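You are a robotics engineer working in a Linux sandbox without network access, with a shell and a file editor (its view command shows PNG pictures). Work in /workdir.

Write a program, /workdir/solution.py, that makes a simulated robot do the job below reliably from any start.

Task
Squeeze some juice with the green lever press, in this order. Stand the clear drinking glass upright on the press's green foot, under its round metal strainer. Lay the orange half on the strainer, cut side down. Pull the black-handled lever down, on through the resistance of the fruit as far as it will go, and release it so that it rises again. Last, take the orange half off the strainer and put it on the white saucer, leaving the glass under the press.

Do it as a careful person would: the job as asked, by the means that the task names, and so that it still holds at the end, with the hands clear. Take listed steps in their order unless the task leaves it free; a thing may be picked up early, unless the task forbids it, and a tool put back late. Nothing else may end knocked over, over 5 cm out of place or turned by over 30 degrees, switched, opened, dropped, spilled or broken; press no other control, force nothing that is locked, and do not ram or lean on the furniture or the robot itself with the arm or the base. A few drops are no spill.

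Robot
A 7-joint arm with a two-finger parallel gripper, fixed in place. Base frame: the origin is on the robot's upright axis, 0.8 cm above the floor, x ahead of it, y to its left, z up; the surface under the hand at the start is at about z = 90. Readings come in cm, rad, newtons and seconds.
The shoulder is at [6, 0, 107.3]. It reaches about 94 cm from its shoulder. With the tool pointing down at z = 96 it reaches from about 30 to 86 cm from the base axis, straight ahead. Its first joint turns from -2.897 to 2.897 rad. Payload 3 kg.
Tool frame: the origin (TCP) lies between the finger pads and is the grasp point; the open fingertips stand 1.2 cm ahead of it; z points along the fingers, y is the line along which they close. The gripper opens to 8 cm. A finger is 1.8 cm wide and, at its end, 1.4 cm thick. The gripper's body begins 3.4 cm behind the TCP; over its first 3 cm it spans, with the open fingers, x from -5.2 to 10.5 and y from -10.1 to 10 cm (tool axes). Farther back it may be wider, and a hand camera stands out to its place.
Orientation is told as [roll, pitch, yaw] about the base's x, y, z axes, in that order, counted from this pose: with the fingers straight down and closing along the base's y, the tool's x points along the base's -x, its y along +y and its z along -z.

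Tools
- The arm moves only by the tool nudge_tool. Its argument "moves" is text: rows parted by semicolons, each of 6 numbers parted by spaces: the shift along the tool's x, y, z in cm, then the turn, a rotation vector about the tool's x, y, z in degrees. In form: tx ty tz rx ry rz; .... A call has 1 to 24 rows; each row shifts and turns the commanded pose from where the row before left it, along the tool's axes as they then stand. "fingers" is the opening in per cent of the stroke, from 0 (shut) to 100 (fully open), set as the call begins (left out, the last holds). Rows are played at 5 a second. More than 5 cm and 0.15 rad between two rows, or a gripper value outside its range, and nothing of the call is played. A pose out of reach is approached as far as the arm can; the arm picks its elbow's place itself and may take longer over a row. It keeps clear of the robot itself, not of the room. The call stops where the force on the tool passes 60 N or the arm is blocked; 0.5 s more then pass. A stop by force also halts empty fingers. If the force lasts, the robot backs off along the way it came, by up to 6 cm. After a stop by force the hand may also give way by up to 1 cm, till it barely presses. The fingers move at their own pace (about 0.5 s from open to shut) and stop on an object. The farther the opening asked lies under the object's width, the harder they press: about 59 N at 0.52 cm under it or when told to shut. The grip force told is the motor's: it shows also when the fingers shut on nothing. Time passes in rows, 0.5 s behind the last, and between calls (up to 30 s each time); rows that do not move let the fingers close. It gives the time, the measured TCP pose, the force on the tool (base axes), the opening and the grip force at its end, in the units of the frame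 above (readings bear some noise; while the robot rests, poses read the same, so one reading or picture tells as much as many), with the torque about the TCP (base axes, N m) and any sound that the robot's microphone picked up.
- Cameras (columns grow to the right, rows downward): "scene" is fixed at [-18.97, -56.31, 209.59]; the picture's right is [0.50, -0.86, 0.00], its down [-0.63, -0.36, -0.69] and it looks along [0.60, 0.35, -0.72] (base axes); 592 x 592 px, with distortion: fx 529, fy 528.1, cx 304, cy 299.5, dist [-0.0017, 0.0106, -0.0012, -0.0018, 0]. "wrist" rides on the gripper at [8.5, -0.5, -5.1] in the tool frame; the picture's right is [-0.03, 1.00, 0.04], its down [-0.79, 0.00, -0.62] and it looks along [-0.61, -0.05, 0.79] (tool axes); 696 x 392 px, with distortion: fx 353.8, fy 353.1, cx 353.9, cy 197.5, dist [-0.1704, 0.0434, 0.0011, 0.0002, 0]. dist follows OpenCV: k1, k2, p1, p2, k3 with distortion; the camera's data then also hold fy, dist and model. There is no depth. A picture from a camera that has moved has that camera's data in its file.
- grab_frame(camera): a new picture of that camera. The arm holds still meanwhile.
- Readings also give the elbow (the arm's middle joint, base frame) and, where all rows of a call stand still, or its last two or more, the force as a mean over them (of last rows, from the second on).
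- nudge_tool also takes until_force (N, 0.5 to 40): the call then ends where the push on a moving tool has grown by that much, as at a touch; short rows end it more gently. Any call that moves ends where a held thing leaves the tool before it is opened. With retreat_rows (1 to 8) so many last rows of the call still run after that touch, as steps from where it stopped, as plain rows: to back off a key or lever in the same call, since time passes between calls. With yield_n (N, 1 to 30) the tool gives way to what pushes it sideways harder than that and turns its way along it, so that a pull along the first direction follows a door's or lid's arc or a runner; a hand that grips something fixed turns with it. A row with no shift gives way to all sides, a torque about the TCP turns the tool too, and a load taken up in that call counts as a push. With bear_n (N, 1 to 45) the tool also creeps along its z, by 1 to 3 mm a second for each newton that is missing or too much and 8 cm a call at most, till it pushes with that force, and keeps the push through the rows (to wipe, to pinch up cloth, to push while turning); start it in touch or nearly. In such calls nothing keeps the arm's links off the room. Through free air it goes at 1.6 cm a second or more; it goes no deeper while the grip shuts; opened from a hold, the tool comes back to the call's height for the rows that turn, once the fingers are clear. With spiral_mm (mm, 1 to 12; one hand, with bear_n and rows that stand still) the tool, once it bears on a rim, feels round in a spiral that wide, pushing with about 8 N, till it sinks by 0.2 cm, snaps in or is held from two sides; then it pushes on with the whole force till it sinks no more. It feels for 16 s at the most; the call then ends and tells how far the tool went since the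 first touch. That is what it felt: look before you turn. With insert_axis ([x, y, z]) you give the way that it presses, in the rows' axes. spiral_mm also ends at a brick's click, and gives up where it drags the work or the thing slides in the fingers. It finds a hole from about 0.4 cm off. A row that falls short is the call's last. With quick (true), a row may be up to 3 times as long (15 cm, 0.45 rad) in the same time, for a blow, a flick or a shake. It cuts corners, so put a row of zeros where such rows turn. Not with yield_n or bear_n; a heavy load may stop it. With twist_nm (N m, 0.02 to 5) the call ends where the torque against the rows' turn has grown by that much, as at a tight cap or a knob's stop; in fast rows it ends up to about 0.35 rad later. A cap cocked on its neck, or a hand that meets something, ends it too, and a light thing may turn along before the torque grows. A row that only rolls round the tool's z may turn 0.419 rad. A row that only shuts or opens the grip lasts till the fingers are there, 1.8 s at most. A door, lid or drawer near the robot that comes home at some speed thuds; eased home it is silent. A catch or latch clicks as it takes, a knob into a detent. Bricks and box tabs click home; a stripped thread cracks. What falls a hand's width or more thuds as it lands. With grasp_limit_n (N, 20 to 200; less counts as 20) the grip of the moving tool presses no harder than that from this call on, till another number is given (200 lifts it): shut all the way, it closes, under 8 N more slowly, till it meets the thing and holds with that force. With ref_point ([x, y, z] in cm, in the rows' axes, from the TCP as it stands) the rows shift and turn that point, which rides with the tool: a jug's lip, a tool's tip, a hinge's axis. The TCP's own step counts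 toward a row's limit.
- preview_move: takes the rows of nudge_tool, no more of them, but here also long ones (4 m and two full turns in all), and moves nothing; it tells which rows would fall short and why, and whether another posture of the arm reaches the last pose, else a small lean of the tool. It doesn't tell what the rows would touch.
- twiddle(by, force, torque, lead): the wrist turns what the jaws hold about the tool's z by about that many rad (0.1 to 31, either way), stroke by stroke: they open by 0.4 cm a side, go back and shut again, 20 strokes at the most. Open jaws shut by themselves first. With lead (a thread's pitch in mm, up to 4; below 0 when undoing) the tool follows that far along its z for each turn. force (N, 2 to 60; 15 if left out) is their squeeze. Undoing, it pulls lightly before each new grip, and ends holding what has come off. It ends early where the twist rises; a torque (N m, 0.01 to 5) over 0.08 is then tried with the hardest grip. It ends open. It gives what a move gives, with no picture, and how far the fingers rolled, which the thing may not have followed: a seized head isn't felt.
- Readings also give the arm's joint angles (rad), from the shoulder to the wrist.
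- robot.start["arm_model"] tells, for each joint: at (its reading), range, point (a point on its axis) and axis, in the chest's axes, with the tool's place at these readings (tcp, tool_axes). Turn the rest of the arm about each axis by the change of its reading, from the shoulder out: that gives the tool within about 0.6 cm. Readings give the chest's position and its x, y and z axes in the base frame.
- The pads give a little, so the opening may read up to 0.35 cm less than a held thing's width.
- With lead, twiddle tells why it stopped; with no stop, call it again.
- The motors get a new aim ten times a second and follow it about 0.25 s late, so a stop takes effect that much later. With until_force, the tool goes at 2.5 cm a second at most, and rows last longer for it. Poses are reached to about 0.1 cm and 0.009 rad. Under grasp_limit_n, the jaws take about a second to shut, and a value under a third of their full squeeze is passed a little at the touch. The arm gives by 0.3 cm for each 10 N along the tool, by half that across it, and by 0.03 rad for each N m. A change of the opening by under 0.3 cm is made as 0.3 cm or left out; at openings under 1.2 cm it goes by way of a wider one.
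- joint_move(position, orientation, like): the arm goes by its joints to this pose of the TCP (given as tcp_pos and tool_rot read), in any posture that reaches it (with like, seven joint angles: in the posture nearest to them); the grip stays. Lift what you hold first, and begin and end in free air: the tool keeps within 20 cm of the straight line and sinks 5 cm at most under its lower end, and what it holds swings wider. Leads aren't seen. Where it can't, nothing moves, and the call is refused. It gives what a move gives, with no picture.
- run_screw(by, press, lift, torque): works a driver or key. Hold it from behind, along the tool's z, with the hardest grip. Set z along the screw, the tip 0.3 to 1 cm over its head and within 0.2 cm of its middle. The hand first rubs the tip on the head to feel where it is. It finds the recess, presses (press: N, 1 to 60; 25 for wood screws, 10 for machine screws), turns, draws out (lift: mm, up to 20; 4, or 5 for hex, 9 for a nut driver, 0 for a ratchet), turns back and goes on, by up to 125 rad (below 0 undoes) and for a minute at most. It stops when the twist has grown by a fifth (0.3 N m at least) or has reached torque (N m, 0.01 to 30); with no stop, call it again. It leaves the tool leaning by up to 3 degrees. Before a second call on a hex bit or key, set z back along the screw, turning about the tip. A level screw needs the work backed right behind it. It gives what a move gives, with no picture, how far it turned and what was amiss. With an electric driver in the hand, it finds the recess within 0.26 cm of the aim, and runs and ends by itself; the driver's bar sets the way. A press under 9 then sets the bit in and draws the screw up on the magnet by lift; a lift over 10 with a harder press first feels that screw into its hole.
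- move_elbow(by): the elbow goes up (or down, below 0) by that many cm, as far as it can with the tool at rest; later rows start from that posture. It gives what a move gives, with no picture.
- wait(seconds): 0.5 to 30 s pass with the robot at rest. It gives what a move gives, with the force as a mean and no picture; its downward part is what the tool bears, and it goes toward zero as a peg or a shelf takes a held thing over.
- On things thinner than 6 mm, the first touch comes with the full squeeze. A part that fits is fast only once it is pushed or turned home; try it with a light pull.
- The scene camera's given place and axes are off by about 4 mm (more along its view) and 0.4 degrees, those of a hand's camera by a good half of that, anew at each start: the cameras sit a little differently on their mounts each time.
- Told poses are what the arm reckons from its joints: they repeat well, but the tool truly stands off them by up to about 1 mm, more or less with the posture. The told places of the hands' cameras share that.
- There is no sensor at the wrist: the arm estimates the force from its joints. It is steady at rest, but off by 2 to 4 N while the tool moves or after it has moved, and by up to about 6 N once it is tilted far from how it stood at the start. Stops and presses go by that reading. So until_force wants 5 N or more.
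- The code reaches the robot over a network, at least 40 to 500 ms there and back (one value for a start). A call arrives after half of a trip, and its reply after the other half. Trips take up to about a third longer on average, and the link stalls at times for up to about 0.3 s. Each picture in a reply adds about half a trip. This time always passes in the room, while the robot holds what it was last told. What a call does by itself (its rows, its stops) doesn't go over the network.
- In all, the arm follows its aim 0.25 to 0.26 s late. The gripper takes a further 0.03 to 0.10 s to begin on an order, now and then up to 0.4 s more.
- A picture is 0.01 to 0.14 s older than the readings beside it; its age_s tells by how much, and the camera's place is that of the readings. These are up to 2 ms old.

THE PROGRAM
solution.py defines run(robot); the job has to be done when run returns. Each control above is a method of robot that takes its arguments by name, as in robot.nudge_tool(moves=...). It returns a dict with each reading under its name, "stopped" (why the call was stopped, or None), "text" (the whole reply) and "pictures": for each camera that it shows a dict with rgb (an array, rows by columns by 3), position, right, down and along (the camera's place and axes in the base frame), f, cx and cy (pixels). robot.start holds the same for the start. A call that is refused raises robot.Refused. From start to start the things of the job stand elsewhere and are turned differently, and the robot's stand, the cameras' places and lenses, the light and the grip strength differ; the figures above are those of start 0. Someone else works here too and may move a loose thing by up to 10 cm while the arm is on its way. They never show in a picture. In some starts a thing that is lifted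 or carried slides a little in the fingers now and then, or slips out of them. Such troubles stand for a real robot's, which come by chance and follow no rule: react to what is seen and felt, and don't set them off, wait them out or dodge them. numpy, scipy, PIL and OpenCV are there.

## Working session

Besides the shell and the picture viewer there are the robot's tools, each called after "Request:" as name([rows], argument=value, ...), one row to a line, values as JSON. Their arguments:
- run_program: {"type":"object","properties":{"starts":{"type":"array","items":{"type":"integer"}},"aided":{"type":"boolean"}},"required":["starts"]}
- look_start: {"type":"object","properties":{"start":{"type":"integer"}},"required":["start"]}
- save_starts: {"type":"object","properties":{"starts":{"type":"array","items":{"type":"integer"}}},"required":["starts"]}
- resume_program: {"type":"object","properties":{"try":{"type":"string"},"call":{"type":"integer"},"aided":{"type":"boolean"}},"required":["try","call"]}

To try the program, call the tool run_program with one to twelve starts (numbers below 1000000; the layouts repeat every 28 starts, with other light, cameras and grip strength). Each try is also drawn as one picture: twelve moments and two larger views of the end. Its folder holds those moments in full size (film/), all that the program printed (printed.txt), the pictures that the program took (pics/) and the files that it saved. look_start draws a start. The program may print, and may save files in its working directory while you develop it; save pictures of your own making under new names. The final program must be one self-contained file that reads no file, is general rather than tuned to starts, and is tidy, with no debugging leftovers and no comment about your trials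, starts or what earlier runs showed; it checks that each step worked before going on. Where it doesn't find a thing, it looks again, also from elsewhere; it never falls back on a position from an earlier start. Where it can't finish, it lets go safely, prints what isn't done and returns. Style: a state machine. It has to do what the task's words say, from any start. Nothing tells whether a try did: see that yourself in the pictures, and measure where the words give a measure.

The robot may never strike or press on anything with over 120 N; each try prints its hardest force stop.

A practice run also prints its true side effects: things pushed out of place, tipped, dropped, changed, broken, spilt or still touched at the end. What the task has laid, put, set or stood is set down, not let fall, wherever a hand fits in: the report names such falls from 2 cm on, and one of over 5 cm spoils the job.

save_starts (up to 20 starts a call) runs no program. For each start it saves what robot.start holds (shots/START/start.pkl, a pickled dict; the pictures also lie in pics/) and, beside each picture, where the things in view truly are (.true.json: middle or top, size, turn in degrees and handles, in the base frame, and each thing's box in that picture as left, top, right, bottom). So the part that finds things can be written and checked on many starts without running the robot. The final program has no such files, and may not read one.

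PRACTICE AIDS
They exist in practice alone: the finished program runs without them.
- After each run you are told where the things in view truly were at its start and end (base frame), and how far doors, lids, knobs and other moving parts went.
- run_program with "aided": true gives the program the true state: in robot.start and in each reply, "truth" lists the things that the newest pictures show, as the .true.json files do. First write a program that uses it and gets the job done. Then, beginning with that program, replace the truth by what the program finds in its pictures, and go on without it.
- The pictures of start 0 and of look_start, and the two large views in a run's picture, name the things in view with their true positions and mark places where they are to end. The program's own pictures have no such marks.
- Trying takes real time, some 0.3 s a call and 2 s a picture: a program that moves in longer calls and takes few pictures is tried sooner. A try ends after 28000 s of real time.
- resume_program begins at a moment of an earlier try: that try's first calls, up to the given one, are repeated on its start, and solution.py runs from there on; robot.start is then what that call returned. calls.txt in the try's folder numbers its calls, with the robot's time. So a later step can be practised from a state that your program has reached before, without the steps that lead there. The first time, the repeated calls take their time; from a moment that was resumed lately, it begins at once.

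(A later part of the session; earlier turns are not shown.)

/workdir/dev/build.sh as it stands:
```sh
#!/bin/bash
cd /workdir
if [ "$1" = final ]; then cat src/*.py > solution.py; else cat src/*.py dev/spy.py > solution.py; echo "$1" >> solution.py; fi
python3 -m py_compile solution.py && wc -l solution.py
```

```bash
cd /workdir && dev/build.sh && wc -l solution.py && cat src/70_job.py
```

```text
1550 solution.py
1550 solution.py


# ---------------------------------------------------------------- the job

class State(Enum):
    FIND_PRESS = auto()
    SURVEY = auto()
    TAKE_GLASS = auto()
    STAGE_GLASS = auto()
    SLIDE_GLASS = auto()
    INSPECT = auto()
    TAKE_ORANGE = auto()
    LOAD_ORANGE = auto()
    HOOK_LEVER = auto()
    PULL_LEVER = auto()
    RELEASE_LEVER = auto()
    SERVE_ORANGE = auto()
    RECOVER = auto()
    DONE = auto()
    GIVEN_UP = auto()


MOST_SETBACKS = 10
MOST_TRIES_TO_LET_GO = 5
SQUEEZE_FORCE = 57.0  # newtons, just under the arm's force stop

# What the hand holds, in which grip, and the poses that it has passed with it.
Hold = namedtuple("Hold", "name grip way")


class Job:
    """The state machine: each state has a method of its name, which returns the next state."""

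    def __init__(self, robot):
        start = robot.start
        self.robot = robot
        self.space = Space(start["arm_model"]["range"],
                           relative(reading_pose(start), picture_pose(start["pictures"]["wrist"])))
        self.things = self.space.things
        self.arm = Arm(robot, self.space)
        self.eyes = Eyes(robot, self.arm)
        self.hold = self.hook = None
        self.set_down_by_hand = set()
        self.pulled = self.squeezed = self.walls_doubted = False
        self.setbacks = 0

    def run(self):
        state = State.FIND_PRESS
        while state not in (State.DONE, State.GIVEN_UP):
            try:
                state = getattr(self, state.name.lower())()
            except (Setback, self.robot.Refused) as setback:
                print(f"{state.name}: {setback}")
                self.setbacks += 1
                state = State.RECOVER if self.setbacks < MOST_SETBACKS + MOST_TRIES_TO_LET_GO else State.GIVEN_UP
        if state is State.DONE:
            print("Done: the juice is in the glass under the press, and the orange half is on the saucer.")
        else:
            print("Not done: " + ("; ".join(text for _, text in self.open_steps()) or "the last check") + ".")

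    # ------------------------------------------------------------ what is left to do

    def stands_at(self, name, place, tolerance):
        return name in self.things and np.linalg.norm(self.things[name].base - place) < tolerance

    def is_placed(self, name, place, tolerance):
        return name in self.set_down_by_hand and self.stands_at(name, place, tolerance)

    def open_steps(self):
        """The steps that remain by what was last seen, in order: their first states and their words."""
        if not self.is_placed("glass", FOOT_TOP * UP, 1.6):
            yield State.TAKE_GLASS, "standing the glass under the strainer"
        if not self.squeezed:
            if not self.is_placed("orange", STRAINER_TOP * UP, 1.1):
                yield State.TAKE_ORANGE, "laying the orange half on the strainer"
            yield State.HOOK_LEVER, "squeezing it with the lever"
        saucer = self.things.get("saucer")
        if not (self.squeezed and saucer and self.is_placed("orange", saucer.base, 2.5)):
            yield State.TAKE_ORANGE, "putting the orange half on the saucer"

    def next_step(self):
        return next((state for state, _ in self.open_steps()), State.DONE)

    # ------------------------------------------------------------ ways for the hand

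    def load(self):
        return load_balls(self.hold.grip, self.things[self.hold.name]) if self.hold else ()

    def plan(self, routes, touching=(), loaded=slice(0)):
        """The poses of the best of some routes that lead on from where the hand is, or None."""
        routes = [route._replace(poses=[self.arm.pose] + route.poses, q=self.arm.q) for route in routes]
        return next((route.poses[1:] for route in self.space.passable(routes, touching, self.load(), loaded)), None)

    def landings(self, ways, touching):
        """Those of some ways to put a thing down that the arm can follow in any posture, the best first."""
        routes = [Route(poses, 0.0, index) for index, poses in enumerate(ways)]
        return self.space.passable(self.space.entries(routes, self.arm.q), touching)

    def glass_landings(self, grip, flat):
        """Ways to stand the glass on the foot; if the arm can, they go on into the flat grip and under the spout."""
        ways, halfway = [], glass_grip(self.things["glass"], (grip.tilt + flat.tilt) / 2)
        for heading in headings(80):
            spot = before_spout(STAGING_DISTANCE, heading)
            ways.append([*approach(grip, spot, heading, ONTO_FOOT),
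                         grip_pose(halfway, spot, heading, 0.8), *approach(flat, spot, heading, ((0.8, 0), (0, 0))),
                         *slide(flat, grip_pose(flat, spot, heading), heading)])
        landings = self.landings(ways, ("glass",)) or self.landings([way[:3] for way in ways], ("glass",))
        if not landings:
            raise Setback("the hand cannot stand the glass on the foot")
        return landings

    def orange_landings(self, grip):
        """Ways to lay the orange where it belongs next."""
        base, stations = STRAINER_TOP * UP, ONTO_STRAINER
        if self.squeezed:
            base, stations = self.things["saucer"].base + SAUCER_FLOOR * UP, ABOVE_COUNTER
        landings = self.landings([approach(grip, base, heading, stations) for heading in headings(120)],
                                 ("orange", "saucer"))
        if not landings:
            raise Setback("the hand cannot reach the place for the orange")
        return landings

    def plan_carry(self, leaving, landings, touching, loaded, rise):
        """Poses that lead through the leaving ones and two free ones into one of some landings, or None."""
        endings = {route.detail: route.poses for route in landings}.values()
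        ways = [leaving + pair + ending for ending in endings
                for pair in detours(leaving[-1], ending[0], self.space.random, 1500 // len(endings), rise)]
        routes = sorted((Route(way, drop_risk(self.hold.grip, way)) for way in ways), key=lambda route: route.cost)
        for first in range(0, len(routes), 300):
            poses = self.plan(routes[first:first + 300], touching, loaded)
            if poses:
                return poses
        return None

    # ------------------------------------------------------------ moves that the states share

    def enter(self, routes, touching=(), towards=None):
        """Bring the empty hand to the first pose of the best of some routes; that route, or None.

        Postures near the one towards which it will go on are preferred. After setbacks the choice varies.
        """
        routes = [route._replace(cost=route.cost + self.space.random.uniform(0, max(self.setbacks - 1, 0)))
                  for route in routes]
        routes = self.space.entries(routes, self.arm.q) if towards is None else self.space.entries(routes, towards, 1.0)
        for route in self.space.passable(routes, touching, room=1.5)[:1]:
            self.arm.travel(route.q)
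            self.arm.move(route.poses[:1])
            return route
        return None

    def close_in(self, name, stations):
        """Look at a thing from each station in turn; tell whether it has stayed in its place."""
        for order, pose in enumerate(stations):
            self.go([pose])
            before = self.things[name].base
            if not self.look_for(name):
                self.go(stations[:1])
                if order and self.look_for(name):
                    return False
                raise Setback(f"the {name} is not to be seen where it was")
            if not self.stands_at(name, before, 0.6 if order else 1.2):
                self.go(stations[:1])
                return False
        return True

    def look_for(self, name):
        orange = 1.15 * (np.vstack([ORANGE_SHAPE, self.eyes.models["orange"].shape]) - 0.5 * UP)
        view = self.eyes.look([gripped_base(self.hold.grip, self.arm.pose) + orange] if self.hold else [])
        if name == "glass":
            self.eyes.measure_glass(view)
        return self.eyes.track(name, view)

    def go(self, poses, step=2.5):
        """Move through free air, and make sure that what is held is still there."""
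        self.arm.move(poses, step)
        if self.hold:
            self.hold.way.extend(poses)
            if not self.holding():
                raise Setback(f"the {self.hold.name} has left the fingers")

    def holding(self):
        return 4.8 < self.arm.opening < 7.9 and self.arm.reading["gripper_force"] > 5

    def grasp(self, name, grip, force):
        self.arm.grip(force)
        if not self.holding():
            raise Setback(f"the fingers shut to {self.arm.opening} cm, which is no grip on the {name}")
        self.hold = Hold(name, grip, [self.arm.pose])
        self.set_down_by_hand.discard(name)

    def lift(self, pose, give):
        """Lift what is held; it has slid if the opening changes by more than the thing may give."""
        before = self.arm.opening
        self.go([pose], 1.0)
        if abs(self.arm.opening - before) > give:
            raise Setback(f"the {self.hold.name} has slid in the fingers")

    def carry_orange(self):
        """Carry the orange to the start of a way to lay it down; the poses of that way."""
        pose, landings = self.arm.pose, self.orange_landings(self.hold.grip)
        for leaving in orange_exits(pose, landings[0].poses[-1]):
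            poses = self.plan_carry(leaving, landings, ("orange", "saucer"), slice(1, -1), 12)
            if poses:
                break
        self.lift(leaving[0], 0.25)
        if poses:
            self.go(poses[1:5])
            return poses[4:]
        self.go(leaving[1:], 2.0)
        self.arm.travel(landings[0].q, self.load())
        self.go(landings[0].poses[:1])
        return landings[0].poses

    def set_down(self, pose):
        """Lower what is held till it stands, with the tool at about a pose, and let go of it."""
        name, grip, _ = self.hold
        for _ in range(2):
            met = self.arm.touch(shifted(pose, -0.9 * UP))
            if self.arm.pose.point[2] < pose.point[2] + 0.4:
                break
        if not (met and self.holding()):
            raise Setback(f"the {name} was not felt to come down on anything")
        if grip in (ORANGE_GRIP, FLATTER_ORANGE_GRIP):
            # The fingertips are down in a dish here: they rise a little before each bit that they spread.
            eased = shifted(pose, (max(self.arm.pose.point[2] - pose.point[2], 0) + 0.35) * UP)
            self.arm.move([eased])
            self.arm.open(2 * ORANGE_RADIUS + 0.1)
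            self.arm.move([shifted(eased, 0.6 * UP)])
        self.arm.open()
        self.hold = None
        self.things[name] = self.things[name]._replace(base=gripped_base(grip, pose))
        self.set_down_by_hand.add(name)

    def withdraw(self):
        """Take the open hand back and up from what is between its fingers."""
        pose = self.arm.pose
        routes = [Route(retreat(pose, stations), 20.0 * rank) for rank, stations in enumerate(WAYS_OUT)]
        poses = self.plan(routes, tuple(self.things)) or [shifted(pose, -far * pose.axes[:, 2]) for far in (5, 8)]
        self.arm.creep(poses[:1])
        self.arm.move(poses[1:], 2.0)

    def swing_lever(self, angle):
        """Take the hooked hand along the lever's arc to an angle."""
        for _ in range(4):
            now = lever_angle(self.arm.aimed_pose)
            angles = np.linspace(now, angle, int(abs(angle - now) / (1.5 * DEG)) + 2)[1:]
            stopped = self.arm.glide([hook_pose(self.hook, each) for each in angles], 2.0)
            if not stopped:
                return
            if "left the tool" not in stopped:
                break
        raise Setback(stopped)

    def let_lever_go(self):
        """Let the lever rise with the hand, open the fingers near the top and draw them off."""
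        self.swing_lever(2 * DEG)
        self.arm.open()
        self.arm.move([hook_pose(self.hook, 0, 1), hook_pose(self.hook, 0, 9)], 1.5)
        self.hook = None

    # ------------------------------------------------------------ the states

    def find_press(self):
        """Find the press roughly; the hand is drawn in between looks, in case it hides it."""
        for _ in range(4):
            for camera in ("scene", "wrist"):
                picture = self.robot.grab_frame(camera=camera)["pictures"][camera]
                site = press_site(View(picture, picture_pose(picture)))
                if site:
                    self.space.site = site
                    if self.space.clearance(self.arm.q)[0] < 7:
                        shift = self.space.way_out(self.arm.q, self.arm.pose, 1.5)
                        self.arm.move([shifted(self.arm.pose, shift)], 1.5)
                    return State.SURVEY
            x, y, _ = self.arm.pose.point
            self.arm.glide([shifted(self.arm.pose, 4 * UP - 6 * ahead(np.arctan2(y, x)))], until_force=10)
        print("The press is not to be seen.")
        return State.GIVEN_UP

    def survey(self):
        """Look over the counter from several sides: fix the press frame and find the loose things."""
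        views, measured, unseen = [], 0, ()
        for x, y, z, heading, tilt in SURVEY_STATIONS + SPARE_STATIONS:
            routes = [Route([tool_pose([x + forth, y, z + up], (heading + turn) * DEG, (tilt + lean) * DEG)] * 2,
                            0.3 * (abs(forth) + up) + 0.1 * (abs(turn) + lean))
                      for forth, up, turn, lean in product((-4, 0, 4), (0, 4), (-20, 0, 20), (0, 10))]
            if not self.enter(routes):
                continue
            views.append(self.eyes.look())
            if len(self.eyes.foot_traces) < 4:
                self.eyes.register(views[-1])
            if len(views) >= len(SURVEY_STATIONS) and len(self.eyes.foot_traces) >= 2:
                for view in views[measured:]:
                    self.eyes.measure_glass(view)
                measured = len(views)
                unseen = [name for name in ("glass", "saucer", "orange") if not self.eyes.find(name, views)]
                if not unseen:
                    return State.INSPECT if self.pulled and not self.squeezed else self.next_step()
        for name in unseen:
            self.things.pop(name, None)
        self.setbacks += 3
        raise Setback("not found: " + ", ".join(unseen or ["the foot of the press"]))

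    def take_glass(self):
        """Grip the glass across its outside: steeply to carry it, flat if it is on the foot already."""
        def way_in(tilt, heading, stations):
            return approach(glass_grip(self.things["glass"], tilt), self.things["glass"].base, heading, stations)

        for _ in range(5):
            flat = flat_glass_grip(self.things["glass"], self.space.balls[-1, 1:])
            route, then = None, State.SLIDE_GLASS
            if self.things["glass"].base[2] > 0:
                ways = product([flat.tilt], headings(100), (BESIDE_GLASS, FAR_BESIDE_GLASS))
                route = self.enter([Route(way_in(*way) + slide(flat, way_in(*way)[-1], part * way[1]), 0.0, way)
                                    for way in ways for part in (1, 0.6)], ("glass",))
            if not route:
                options = [(32 * DEG, ABOVE_GLASS), (32 * DEG, SLANT_TO_GLASS), (15 * DEG, ABOVE_GLASS),
                           (46 * DEG, BESIDE_GLASS), (flat.tilt, FAR_BESIDE_GLASS)]
                routes = [Route(way_in(tilt, heading, stations), 2.0 * rank, (tilt, heading, stations))
                          for rank, (tilt, stations) in enumerate(options) for heading in headings(120)]
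                landings = self.glass_landings(glass_grip(self.things["glass"], 32 * DEG), flat)
                route, then = self.enter(routes, ("glass",), landings[0].q), State.STAGE_GLASS
            if not route:
                raise Setback("the hand cannot get at the glass")
            if not self.close_in("glass", route.poses[:2]):
                continue
            poses = way_in(*route.detail)
            self.arm.creep(poses[2:4])
            if not self.eyes.sees_glass_walls() and not self.walls_doubted:
                self.walls_doubted = True
                self.arm.creep(poses[2:0:-1])
                self.arm.move(poses[:1])
                continue
            self.walls_doubted = False
            self.arm.creep(poses[4:])
            self.grasp("glass", glass_grip(self.things["glass"], route.detail[0]), 40)
            return then
        raise Setback("the glass does not stay in one place")

    def stage_glass(self):
        """Carry the glass low to the front of the foot, and change to the flat grip there."""
        flat = flat_glass_grip(self.things["glass"], self.space.balls[-1, 1:])
        lifted = [shifted(self.arm.pose, (FOOT_TOP + CARRY_HEIGHT - self.things["glass"].base[2]) * UP)]
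        landings = self.glass_landings(self.hold.grip, flat)
        short = [route._replace(poses=route.poses[:3]) for route in landings]
        poses = (self.plan_carry(lifted, landings, ("glass",), slice(1, 5), 4)
                 or self.plan_carry(lifted, short, ("glass",), slice(1, 5), 4))
        if not poses:
            raise Setback("no free way to the foot for the glass")
        self.lift(poses[0], 0.025)
        self.go(poses[1:5], 1.8)
        self.set_down(poses[5])
        if len(poses) == 6:
            self.withdraw()
            return State.TAKE_GLASS
        self.arm.creep(poses[6:9])
        self.grasp("glass", flat, 40)
        return State.SLIDE_GLASS

    def slide_glass(self):
        """Take the glass in the flat grip under the spout and stand it there."""
        heading = heading_of(self.arm.pose)
        routes = [Route(slide(self.hold.grip, self.arm.pose, part * heading), 5 - 5 * part) for part in (1, 0.8, 0.6)]
        poses = self.plan(routes, ("glass",)) or routes[0].poses
        self.go(poses[:1])
        self.arm.creep(poses[1:])
        self.set_down(shifted(poses[-1], -0.6 * UP))
        self.withdraw()
        return State.INSPECT

    def inspect(self):
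        """Look at the press from the front: the glass, any juice in it, and the orange if it was loaded."""
        unseen = ["glass", "orange"] if self.stands_at("orange", STRAINER_TOP * UP, STRAINER_RADIUS) else ["glass"]
        for side, up in ((0, 9.5), (-25, 7.5), (25, 11)):
            routes = [Route([grip_pose(ORANGE_GRIP, STRAINER_TOP * UP, heading, 13, up, 17 * DEG)] * 2,
                            5 * abs(heading - side * DEG)) for heading in headings(50)]
            if self.enter(routes):
                view = self.eyes.look()
                unseen = [name for name in unseen if not self.eyes.track(name, view)]
                self.squeezed |= self.pulled and self.eyes.sees_juice(view)
                if not unseen and self.squeezed == self.pulled:
                    return self.next_step()
        self.pulled = self.squeezed or (self.pulled and bool(unseen))
        raise Setback("not seen at the press: " + ", ".join(unseen or ["juice"]))

    def take_orange(self):
        """Grip the orange half wherever it lies: low across its dome, or by its edge if it lies cut side up."""
        upturned = self.eyes.models["orange"] is FLESH_MODEL
        if upturned and not self.squeezed:
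            print("The orange half lies cut side up, and the hand cannot turn it over.")
            return State.GIVEN_UP
        for _ in range(5):
            base = self.things["orange"].base
            stations = ABOVE_STRAINER if base[2] > STRAINER_TOP - 1 else ABOVE_COUNTER
            touching = ("orange", "saucer") if self.stands_at("saucer", base, SAUCER_RADIUS + 2.5) else ("orange",)
            for grip in [UPTURNED_ORANGE_GRIP] if upturned else [ORANGE_GRIP, FLATTER_ORANGE_GRIP]:
                routes = [Route(approach(grip, base, heading, stations), abs(heading)) for heading in headings(150)]
                route = self.enter(routes, touching, self.orange_landings(grip)[0].q)
                if route:
                    break
            else:
                raise Setback("the hand cannot get at the orange")
            if self.close_in("orange", route.poses[:2]):
                self.arm.creep([shifted(pose, self.things["orange"].base - base) for pose in route.poses[2:]])
                self.grasp("orange", grip, 28)
                return State.SERVE_ORANGE if self.squeezed else State.LOAD_ORANGE
        raise Setback("the orange does not stay in one place")

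    def load_orange(self):
        """Lay the orange half in the middle of the strainer, cut side down as it was taken."""
        poses = self.carry_orange()
        self.go(poses[1:3], 1.2)
        self.set_down(poses[3])
        self.withdraw()
        return State.INSPECT

    def hook_lever(self):
        """Bring the palm against the handle from the side and close the fingers loosely behind it."""
        hooks = [Hook(side * roll * DEG, facing)
                 for side, roll, facing in product((1, -1), (85, 95, 105, 120, 135), (1, -1))]
        route = self.enter([Route([hook_pose(hook, 0, 9)] + [hook_pose(hook, angle * DEG) for angle in range(0, 73, 6)],
                                  5 * abs(hook.top_roll), hook) for hook in hooks], ("lever",))
        if not route:
            raise Setback("the hand cannot follow the lever")
        self.hook = route.detail
        self.arm.creep([hook_pose(self.hook, 0, 1.2)])
        met = self.arm.touch(hook_pose(self.hook, 0, -1.5))
        self.arm.move([hook_pose(self.hook, 0)])
        self.arm.open(1.3)
        if not met or self.arm.opening > 2.1:
            raise Setback("the handle is not felt inside the fingers")
        return State.PULL_LEVER

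    def pull_lever(self):
        """Pull the lever onto the fruit, then bear on it as hard as the arm may while the juice runs."""
        self.swing_lever(LEVER_TRAVEL - 9 * DEG)
        force = SQUEEZE_FORCE
        for _ in range(2):
            self.arm.rest()
            while (lack := force - np.linalg.norm(self.arm.force)) > 1.5:
                angle = lever_angle(self.arm.aimed_pose) + np.clip(lack / 12, 0.2, 2.0) * DEG
                if angle > LEVER_TRAVEL + 7 * DEG:
                    break
                # Giving way sideways leaves the whole force for the fruit.
                pose = shifted(hook_pose(self.hook, angle), self.arm.pose.point * [0, 1, 0])
                if self.arm.glide([pose] * 3, 0.3):
                    force -= 2
            self.pulled |= lever_angle(self.arm.pose) > LEVER_TRAVEL - 6 * DEG and lack < 12
            self.arm.rest(20)
        return State.RELEASE_LEVER

    def release_lever(self):
        """Let the lever up again, and see that it has risen."""
        self.let_lever_go()
        if not self.pulled:
            raise Setback("the lever stopped short of the end of its way")
        if not self.eyes.sees_lever_up():
            raise Setback("the handle is not seen at the top of its way")
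        return State.INSPECT

    def serve_orange(self):
        """Carry the orange half to the saucer, make sure where that is, and lay it in the middle."""
        for _ in range(5):
            base = self.things["saucer"].base
            poses = self.carry_orange()
            if self.close_in("saucer", poses[:2]):
                offset = self.things["saucer"].base - base
                self.go([shifted(poses[2], offset)], 1.2)
                self.set_down(shifted(poses[3], offset))
                self.withdraw()
                view = self.eyes.look()
                seen = self.eyes.track("saucer", view) and self.eyes.track("orange", view)
                return State.INSPECT if seen else State.SURVEY
        raise Setback("the saucer does not stay in one place")

    def recover(self):
        """Let go safely: the lever is led up, and a held thing goes back to where it was taken."""
        if self.hook:
            self.let_lever_go()
        else:
            way = self.hold.way if self.hold and self.holding() else []
            while len(way) > 1:
                self.arm.creep([way.pop()])
            if way and self.arm.pose.point[2] > way[0].point[2] + 0.3:
                self.set_down(way.pop())
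            self.hold = None
            self.arm.open()
            self.withdraw()
        return State.SURVEY if self.setbacks < MOST_SETBACKS else State.GIVEN_UP


def run(robot):
    Job(robot).run()
```

```bash
cd /workdir && cat src/00_head.py src/40_routes.py
```

```text
"""Squeeze an orange half with the lever press: glass, orange, lever, saucer.

Lengths are in cm and angles in rad. Unless a name says otherwise, places are in the press
frame: its origin is on the counter under the strainer, x points from there to the press's
column, and z is up. That frame is found anew by the cameras on every run.
"""
from collections import namedtuple
from enum import Enum, auto
from itertools import combinations, product

import cv2
import numpy as np
from scipy.ndimage import gaussian_filter, gaussian_filter1d
from scipy.optimize import least_squares
from scipy.sparse.csgraph import dijkstra
from scipy.spatial.transform import Rotation

DEG = np.pi / 180
UP = np.array([0.0, 0.0, 1.0])

# The robot, in its base frame and in its links' frames.
SHOULDER = np.array([6.0, 0.0, 107.3])
UPPER_ARM = np.array([8.25, 0.0, 31.6])
FOREARM = np.array([-8.25, 0.0, 38.4])
WRIST_TO_TCP = np.array([-8.8, 0.0, 20.7])
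TOOL_DOWN = np.diag([-1.0, 1.0, -1.0])
FULL_OPENING = 8.0
PALM_DEPTH = 3.4
COUNTER_LEVEL = 90.0

# The press.
FOOT_FRONT, FOOT_BACK, FOOT_SIDE, FOOT_TOP = -10.5, 15.5, 10.0, 1.4
STRAINER_TOP, STRAINER_RADIUS, STRAINER_RIM = 21.5, 5.7, 0.9
PIVOT = np.array([10.5, 0.0, 27.5])
LEVER_TRAVEL = 68 * DEG
HANDLE_START, HANDLE_END = 27.2, 36.5

# The loose things.
ORANGE_RADIUS, ORANGE_HEIGHT, FLESH_RADIUS = 3.7, 3.55, 3.15
SAUCER_RADIUS, SAUCER_HEIGHT, SAUCER_FLOOR = 7.5, 1.9, 0.4
GLASS_TAPER, RIM_LINE_INSET = 0.82, 0.16

Pose = namedtuple("Pose", "point axes")
Thing = namedtuple("Thing", "base radius height")


class Setback(Exception):
    """A step did not work out; the message says what was seen or felt."""




# ---------------------------------------------------------------- ways to take and put things

Grip = namedtuple("Grip", "tilt height setback")
Hook = namedtuple("Hook", "top_roll facing")

# The flatter grip reaches an orange half that lies far back on the strainer.
ORANGE_GRIP, FLATTER_ORANGE_GRIP = Grip(23 * DEG, 2.1, 0.0), Grip(31 * DEG, 2.1, 0.7)
UPTURNED_ORANGE_GRIP = Grip(23 * DEG, 3.0, 0.0)
HOOK_RADIUS, HOOK_DEPTH = HANDLE_END - 1.8, 2.0

# How far in front of the spout the glass is set down to change the grip, and in the end.
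STAGING_DISTANCE, FINAL_DISTANCE = 6.6, 0.6
# How high over the foot the glass is carried: the fingertips clear its rim if it drops to the counter.
CARRY_HEIGHT = 2.8

# Stations of the tool before it grips or sets down: so far back and up from there, maybe at another tilt.
ABOVE_GLASS = ((7, 15, 10 * DEG), (1.5, 7.5, 10 * DEG), (3, 4.5), (3.5, 1), (0, 0))
SLANT_TO_GLASS = ((11, 15, 22 * DEG), (5.5, 9.5, 22 * DEG), (4.5, 4.5), (3.5, 1), (0, 0))
BESIDE_GLASS = ((17, 18, 18 * DEG), (12, 13, 22 * DEG), (9, 5), (4.5, 0.7), (0, 0))
FAR_BESIDE_GLASS = ((21, 21, 18 * DEG), (17, 16, 22 * DEG), (14, 3), (4.5, 0.3), (0, 0))
ONTO_FOOT = ((6, CARRY_HEIGHT), (0.7, 2.1), (0, 0))
ABOVE_COUNTER = ((8, 13), (3.5, 6.5), (0.5, 2.8), (0, 0))
ABOVE_STRAINER = ((12, 9.5), (3.5, 6.5), (0.5, 2.8), (0, 0))
ONTO_STRAINER = ((12, 5), (3.5, 4.5), (0.5, 2.8), (0, 0))

# Stations of the tool after it has gripped the orange half, and after it has let go of a thing.
OFF_COUNTER = ((0, 3), (0, 4))
OFF_STRAINER = ((0, STRAINER_RIM + 1), (11, STRAINER_RIM + 1))
WAYS_OUT = (((0.5, 4), (7, 13)), ((0.5, 4), (3.5, 6.5)), ((4.5, 1), (9, 10)), ((4.5, 0.5), (10, 6)),
            ((9, 0.3), (16, 4)))

# Where the hand looks over the counter from: x, y, z, heading and tilt in degrees.
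SURVEY_STATIONS = ((-22, 2, 38, 0, -15), (-13, 16, 31, -30, 5), (-21, -25, 37, 10, -15), (-13, -16, 29, 45, 8))
SPARE_STATIONS = ((-10, -18, 33, 0, -8), (-24, -36, 35, 0, -18), (-25, -12, 33, 0, -20), (-13, 0, 33, 0, 12),
                  (-23, 16, 33, 0, -18), (-6, 18, 33, 0, -5))


def grip_pose(grip, base, heading, back=0.0, up=0.0, tilt=None):
    """The tool that grips a thing standing at base, or stands back and up from there."""
    point = base - (grip.setback + back) * ahead(heading) + (grip.height + up) * UP
    return tool_pose(point, heading, grip.tilt if tilt is None else tilt)


def gripped_base(grip, pose):
    """Where a thing's base is while the tool grips it at a pose."""
    return pose.point + grip.setback * ahead(heading_of(pose)) - grip.height * UP


def approach(grip, base, heading, stations):
    return [grip_pose(grip, base, heading, *station) for station in stations]


def retreat(pose, stations):
    return [shifted(pose, up * UP - back * ahead(heading_of(pose))) for back, up in stations]


def heading_of(pose):
    return np.arctan2(-pose.axes[0, 1], pose.axes[1, 1])


def headings(limit):
    return np.arange(-limit, limit + 1, 10) * DEG


def before_spout(distance, heading):
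    return FOOT_TOP * UP - distance * ahead(heading)


def load_balls(grip, thing):
    """Balls in the tool frame that cover a gripped thing."""
    tool = grip_pose(grip, np.zeros(3), 0.0)
    centres = [(thing.radius - 1.0) * ahead(angle) + height * UP
               for angle in np.arange(8) * 45 * DEG for height in np.arange(1.0, thing.height - 1, 3.6)]
    return [(*((centre - tool.point) @ tool.axes), 1.0) for centre in centres]


def glass_grip(glass, tilt):
    """The deepest grip across the glass that leaves its rim clear of the palm."""
    setback = np.sin(tilt) * np.clip(glass.radius - 2.55, 0.7, 1.15)
    depth = (PALM_DEPTH - 0.4 - (glass.radius - setback) * np.sin(tilt)) / np.cos(tilt)
    return Grip(tilt, glass.height - np.clip(depth, 1.0, 2.5), setback)


def flat_glass_grip(glass, camera_ball):
    """The flattest grip, to fit under the strainer, that keeps the hand camera off the ground."""
    x, _, z, radius = camera_ball
    for tilt in np.arange(64, 44, -1) * DEG:
        grip = glass_grip(glass, tilt)
        if grip.height - x * np.sin(tilt) - z * np.cos(tilt) - radius > 1.1:
            break
    return grip


def slide(grip, start, heading):
    """Poses that lift the glass just off the foot and take it under the spout."""
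    return [shifted(start, 0.6 * UP), grip_pose(grip, before_spout(FINAL_DISTANCE, heading), heading, up=0.6)]


def orange_exits(pose, goal):
    """Ways to take the gripped orange half away; off the strainer best along the counter, not towards its edge."""
    if pose.point[2] < STRAINER_TOP:
        return [retreat(pose, OFF_COUNTER)]
    lifted, in_front = retreat(pose, OFF_STRAINER)
    beside = shifted(lifted, [0, np.copysign(OFF_STRAINER[1][0], goal.point[1]), 0])
    return [[lifted, beside]] * int(goal.point[2] < STRAINER_TOP) + [[lifted, in_front]]


def detours(start, end, random, count, rise):
    """Pairs of poses to pass between two poses: straight or in wide swings, changing height early or late."""
    turn, span = wrap(heading_of(end) - heading_of(start)), end.point - start.point
    for spread in np.linspace(0, 1, count):
        swing = np.append(random.normal((-3, 0), 8), max(random.uniform(-rise, rise), 0))
        yield [Pose(start.point + [along, along, up] * span + spread * (swing + random.normal(0, (4, 4, 0))),
                    turn_about(2, along * turn + spread * random.normal(0, 0.4)) @ start.axes)
               for along, up in np.sort(random.uniform(-0.3, 1.3, (2, 2)), 0).clip(0, 1)]


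def drop_risk(grip, poses):
    """A cost for the stretches of a way where a thing would fall far, or could not land flat by the press's foot."""
    corners = np.array([gripped_base(grip, pose) for pose in poses])
    x, y, z = np.linspace(corners[:-1], corners[1:], 40).T
    outside = outside_distance(np.maximum(FOOT_FRONT - x, x - FOOT_BACK), abs(y) - FOOT_SIDE)
    risk = 0.02 + 0.2 * np.clip((z - 4) / 8, 0, 1) + 0.4 * (abs(outside - 2.2) < 1.7)
    return risk.mean(1) @ np.linalg.norm(np.diff(corners, axis=0), axis=1)


def hook_pose(hook, angle, back=0.0):
    """The tool with the handle between its palm and its pads, at an angle of the lever.

    The hand rolls round the handle on the way: a finger draws it from the side at the top, and the
    palm bears on it from above at the bottom, so the pull never depends on friction.
    """
    outward = lever_point(angle, 1.0) - PIVOT
    side = np.array([0.0, 1.0, 0.0])
    roll = hook.top_roll * np.clip(1 - angle / (54 * DEG), 0, 1)
    x, z = hook.facing * outward, np.cos(roll) * np.cross(outward, side) + np.sin(roll) * side
    return Pose(lever_point(angle, HOOK_RADIUS) + (HOOK_DEPTH - back) * z, np.column_stack([x, np.cross(z, x), z]))


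def lever_angle(pose):
    """The angle of the lever whose handle lies against the palm of the tool at a pose."""
    arm = pose.point - HOOK_DEPTH * pose.axes[:, 2] - PIVOT
    return LEVER_TRAVEL - np.arctan2(arm[2], -arm[0])
```

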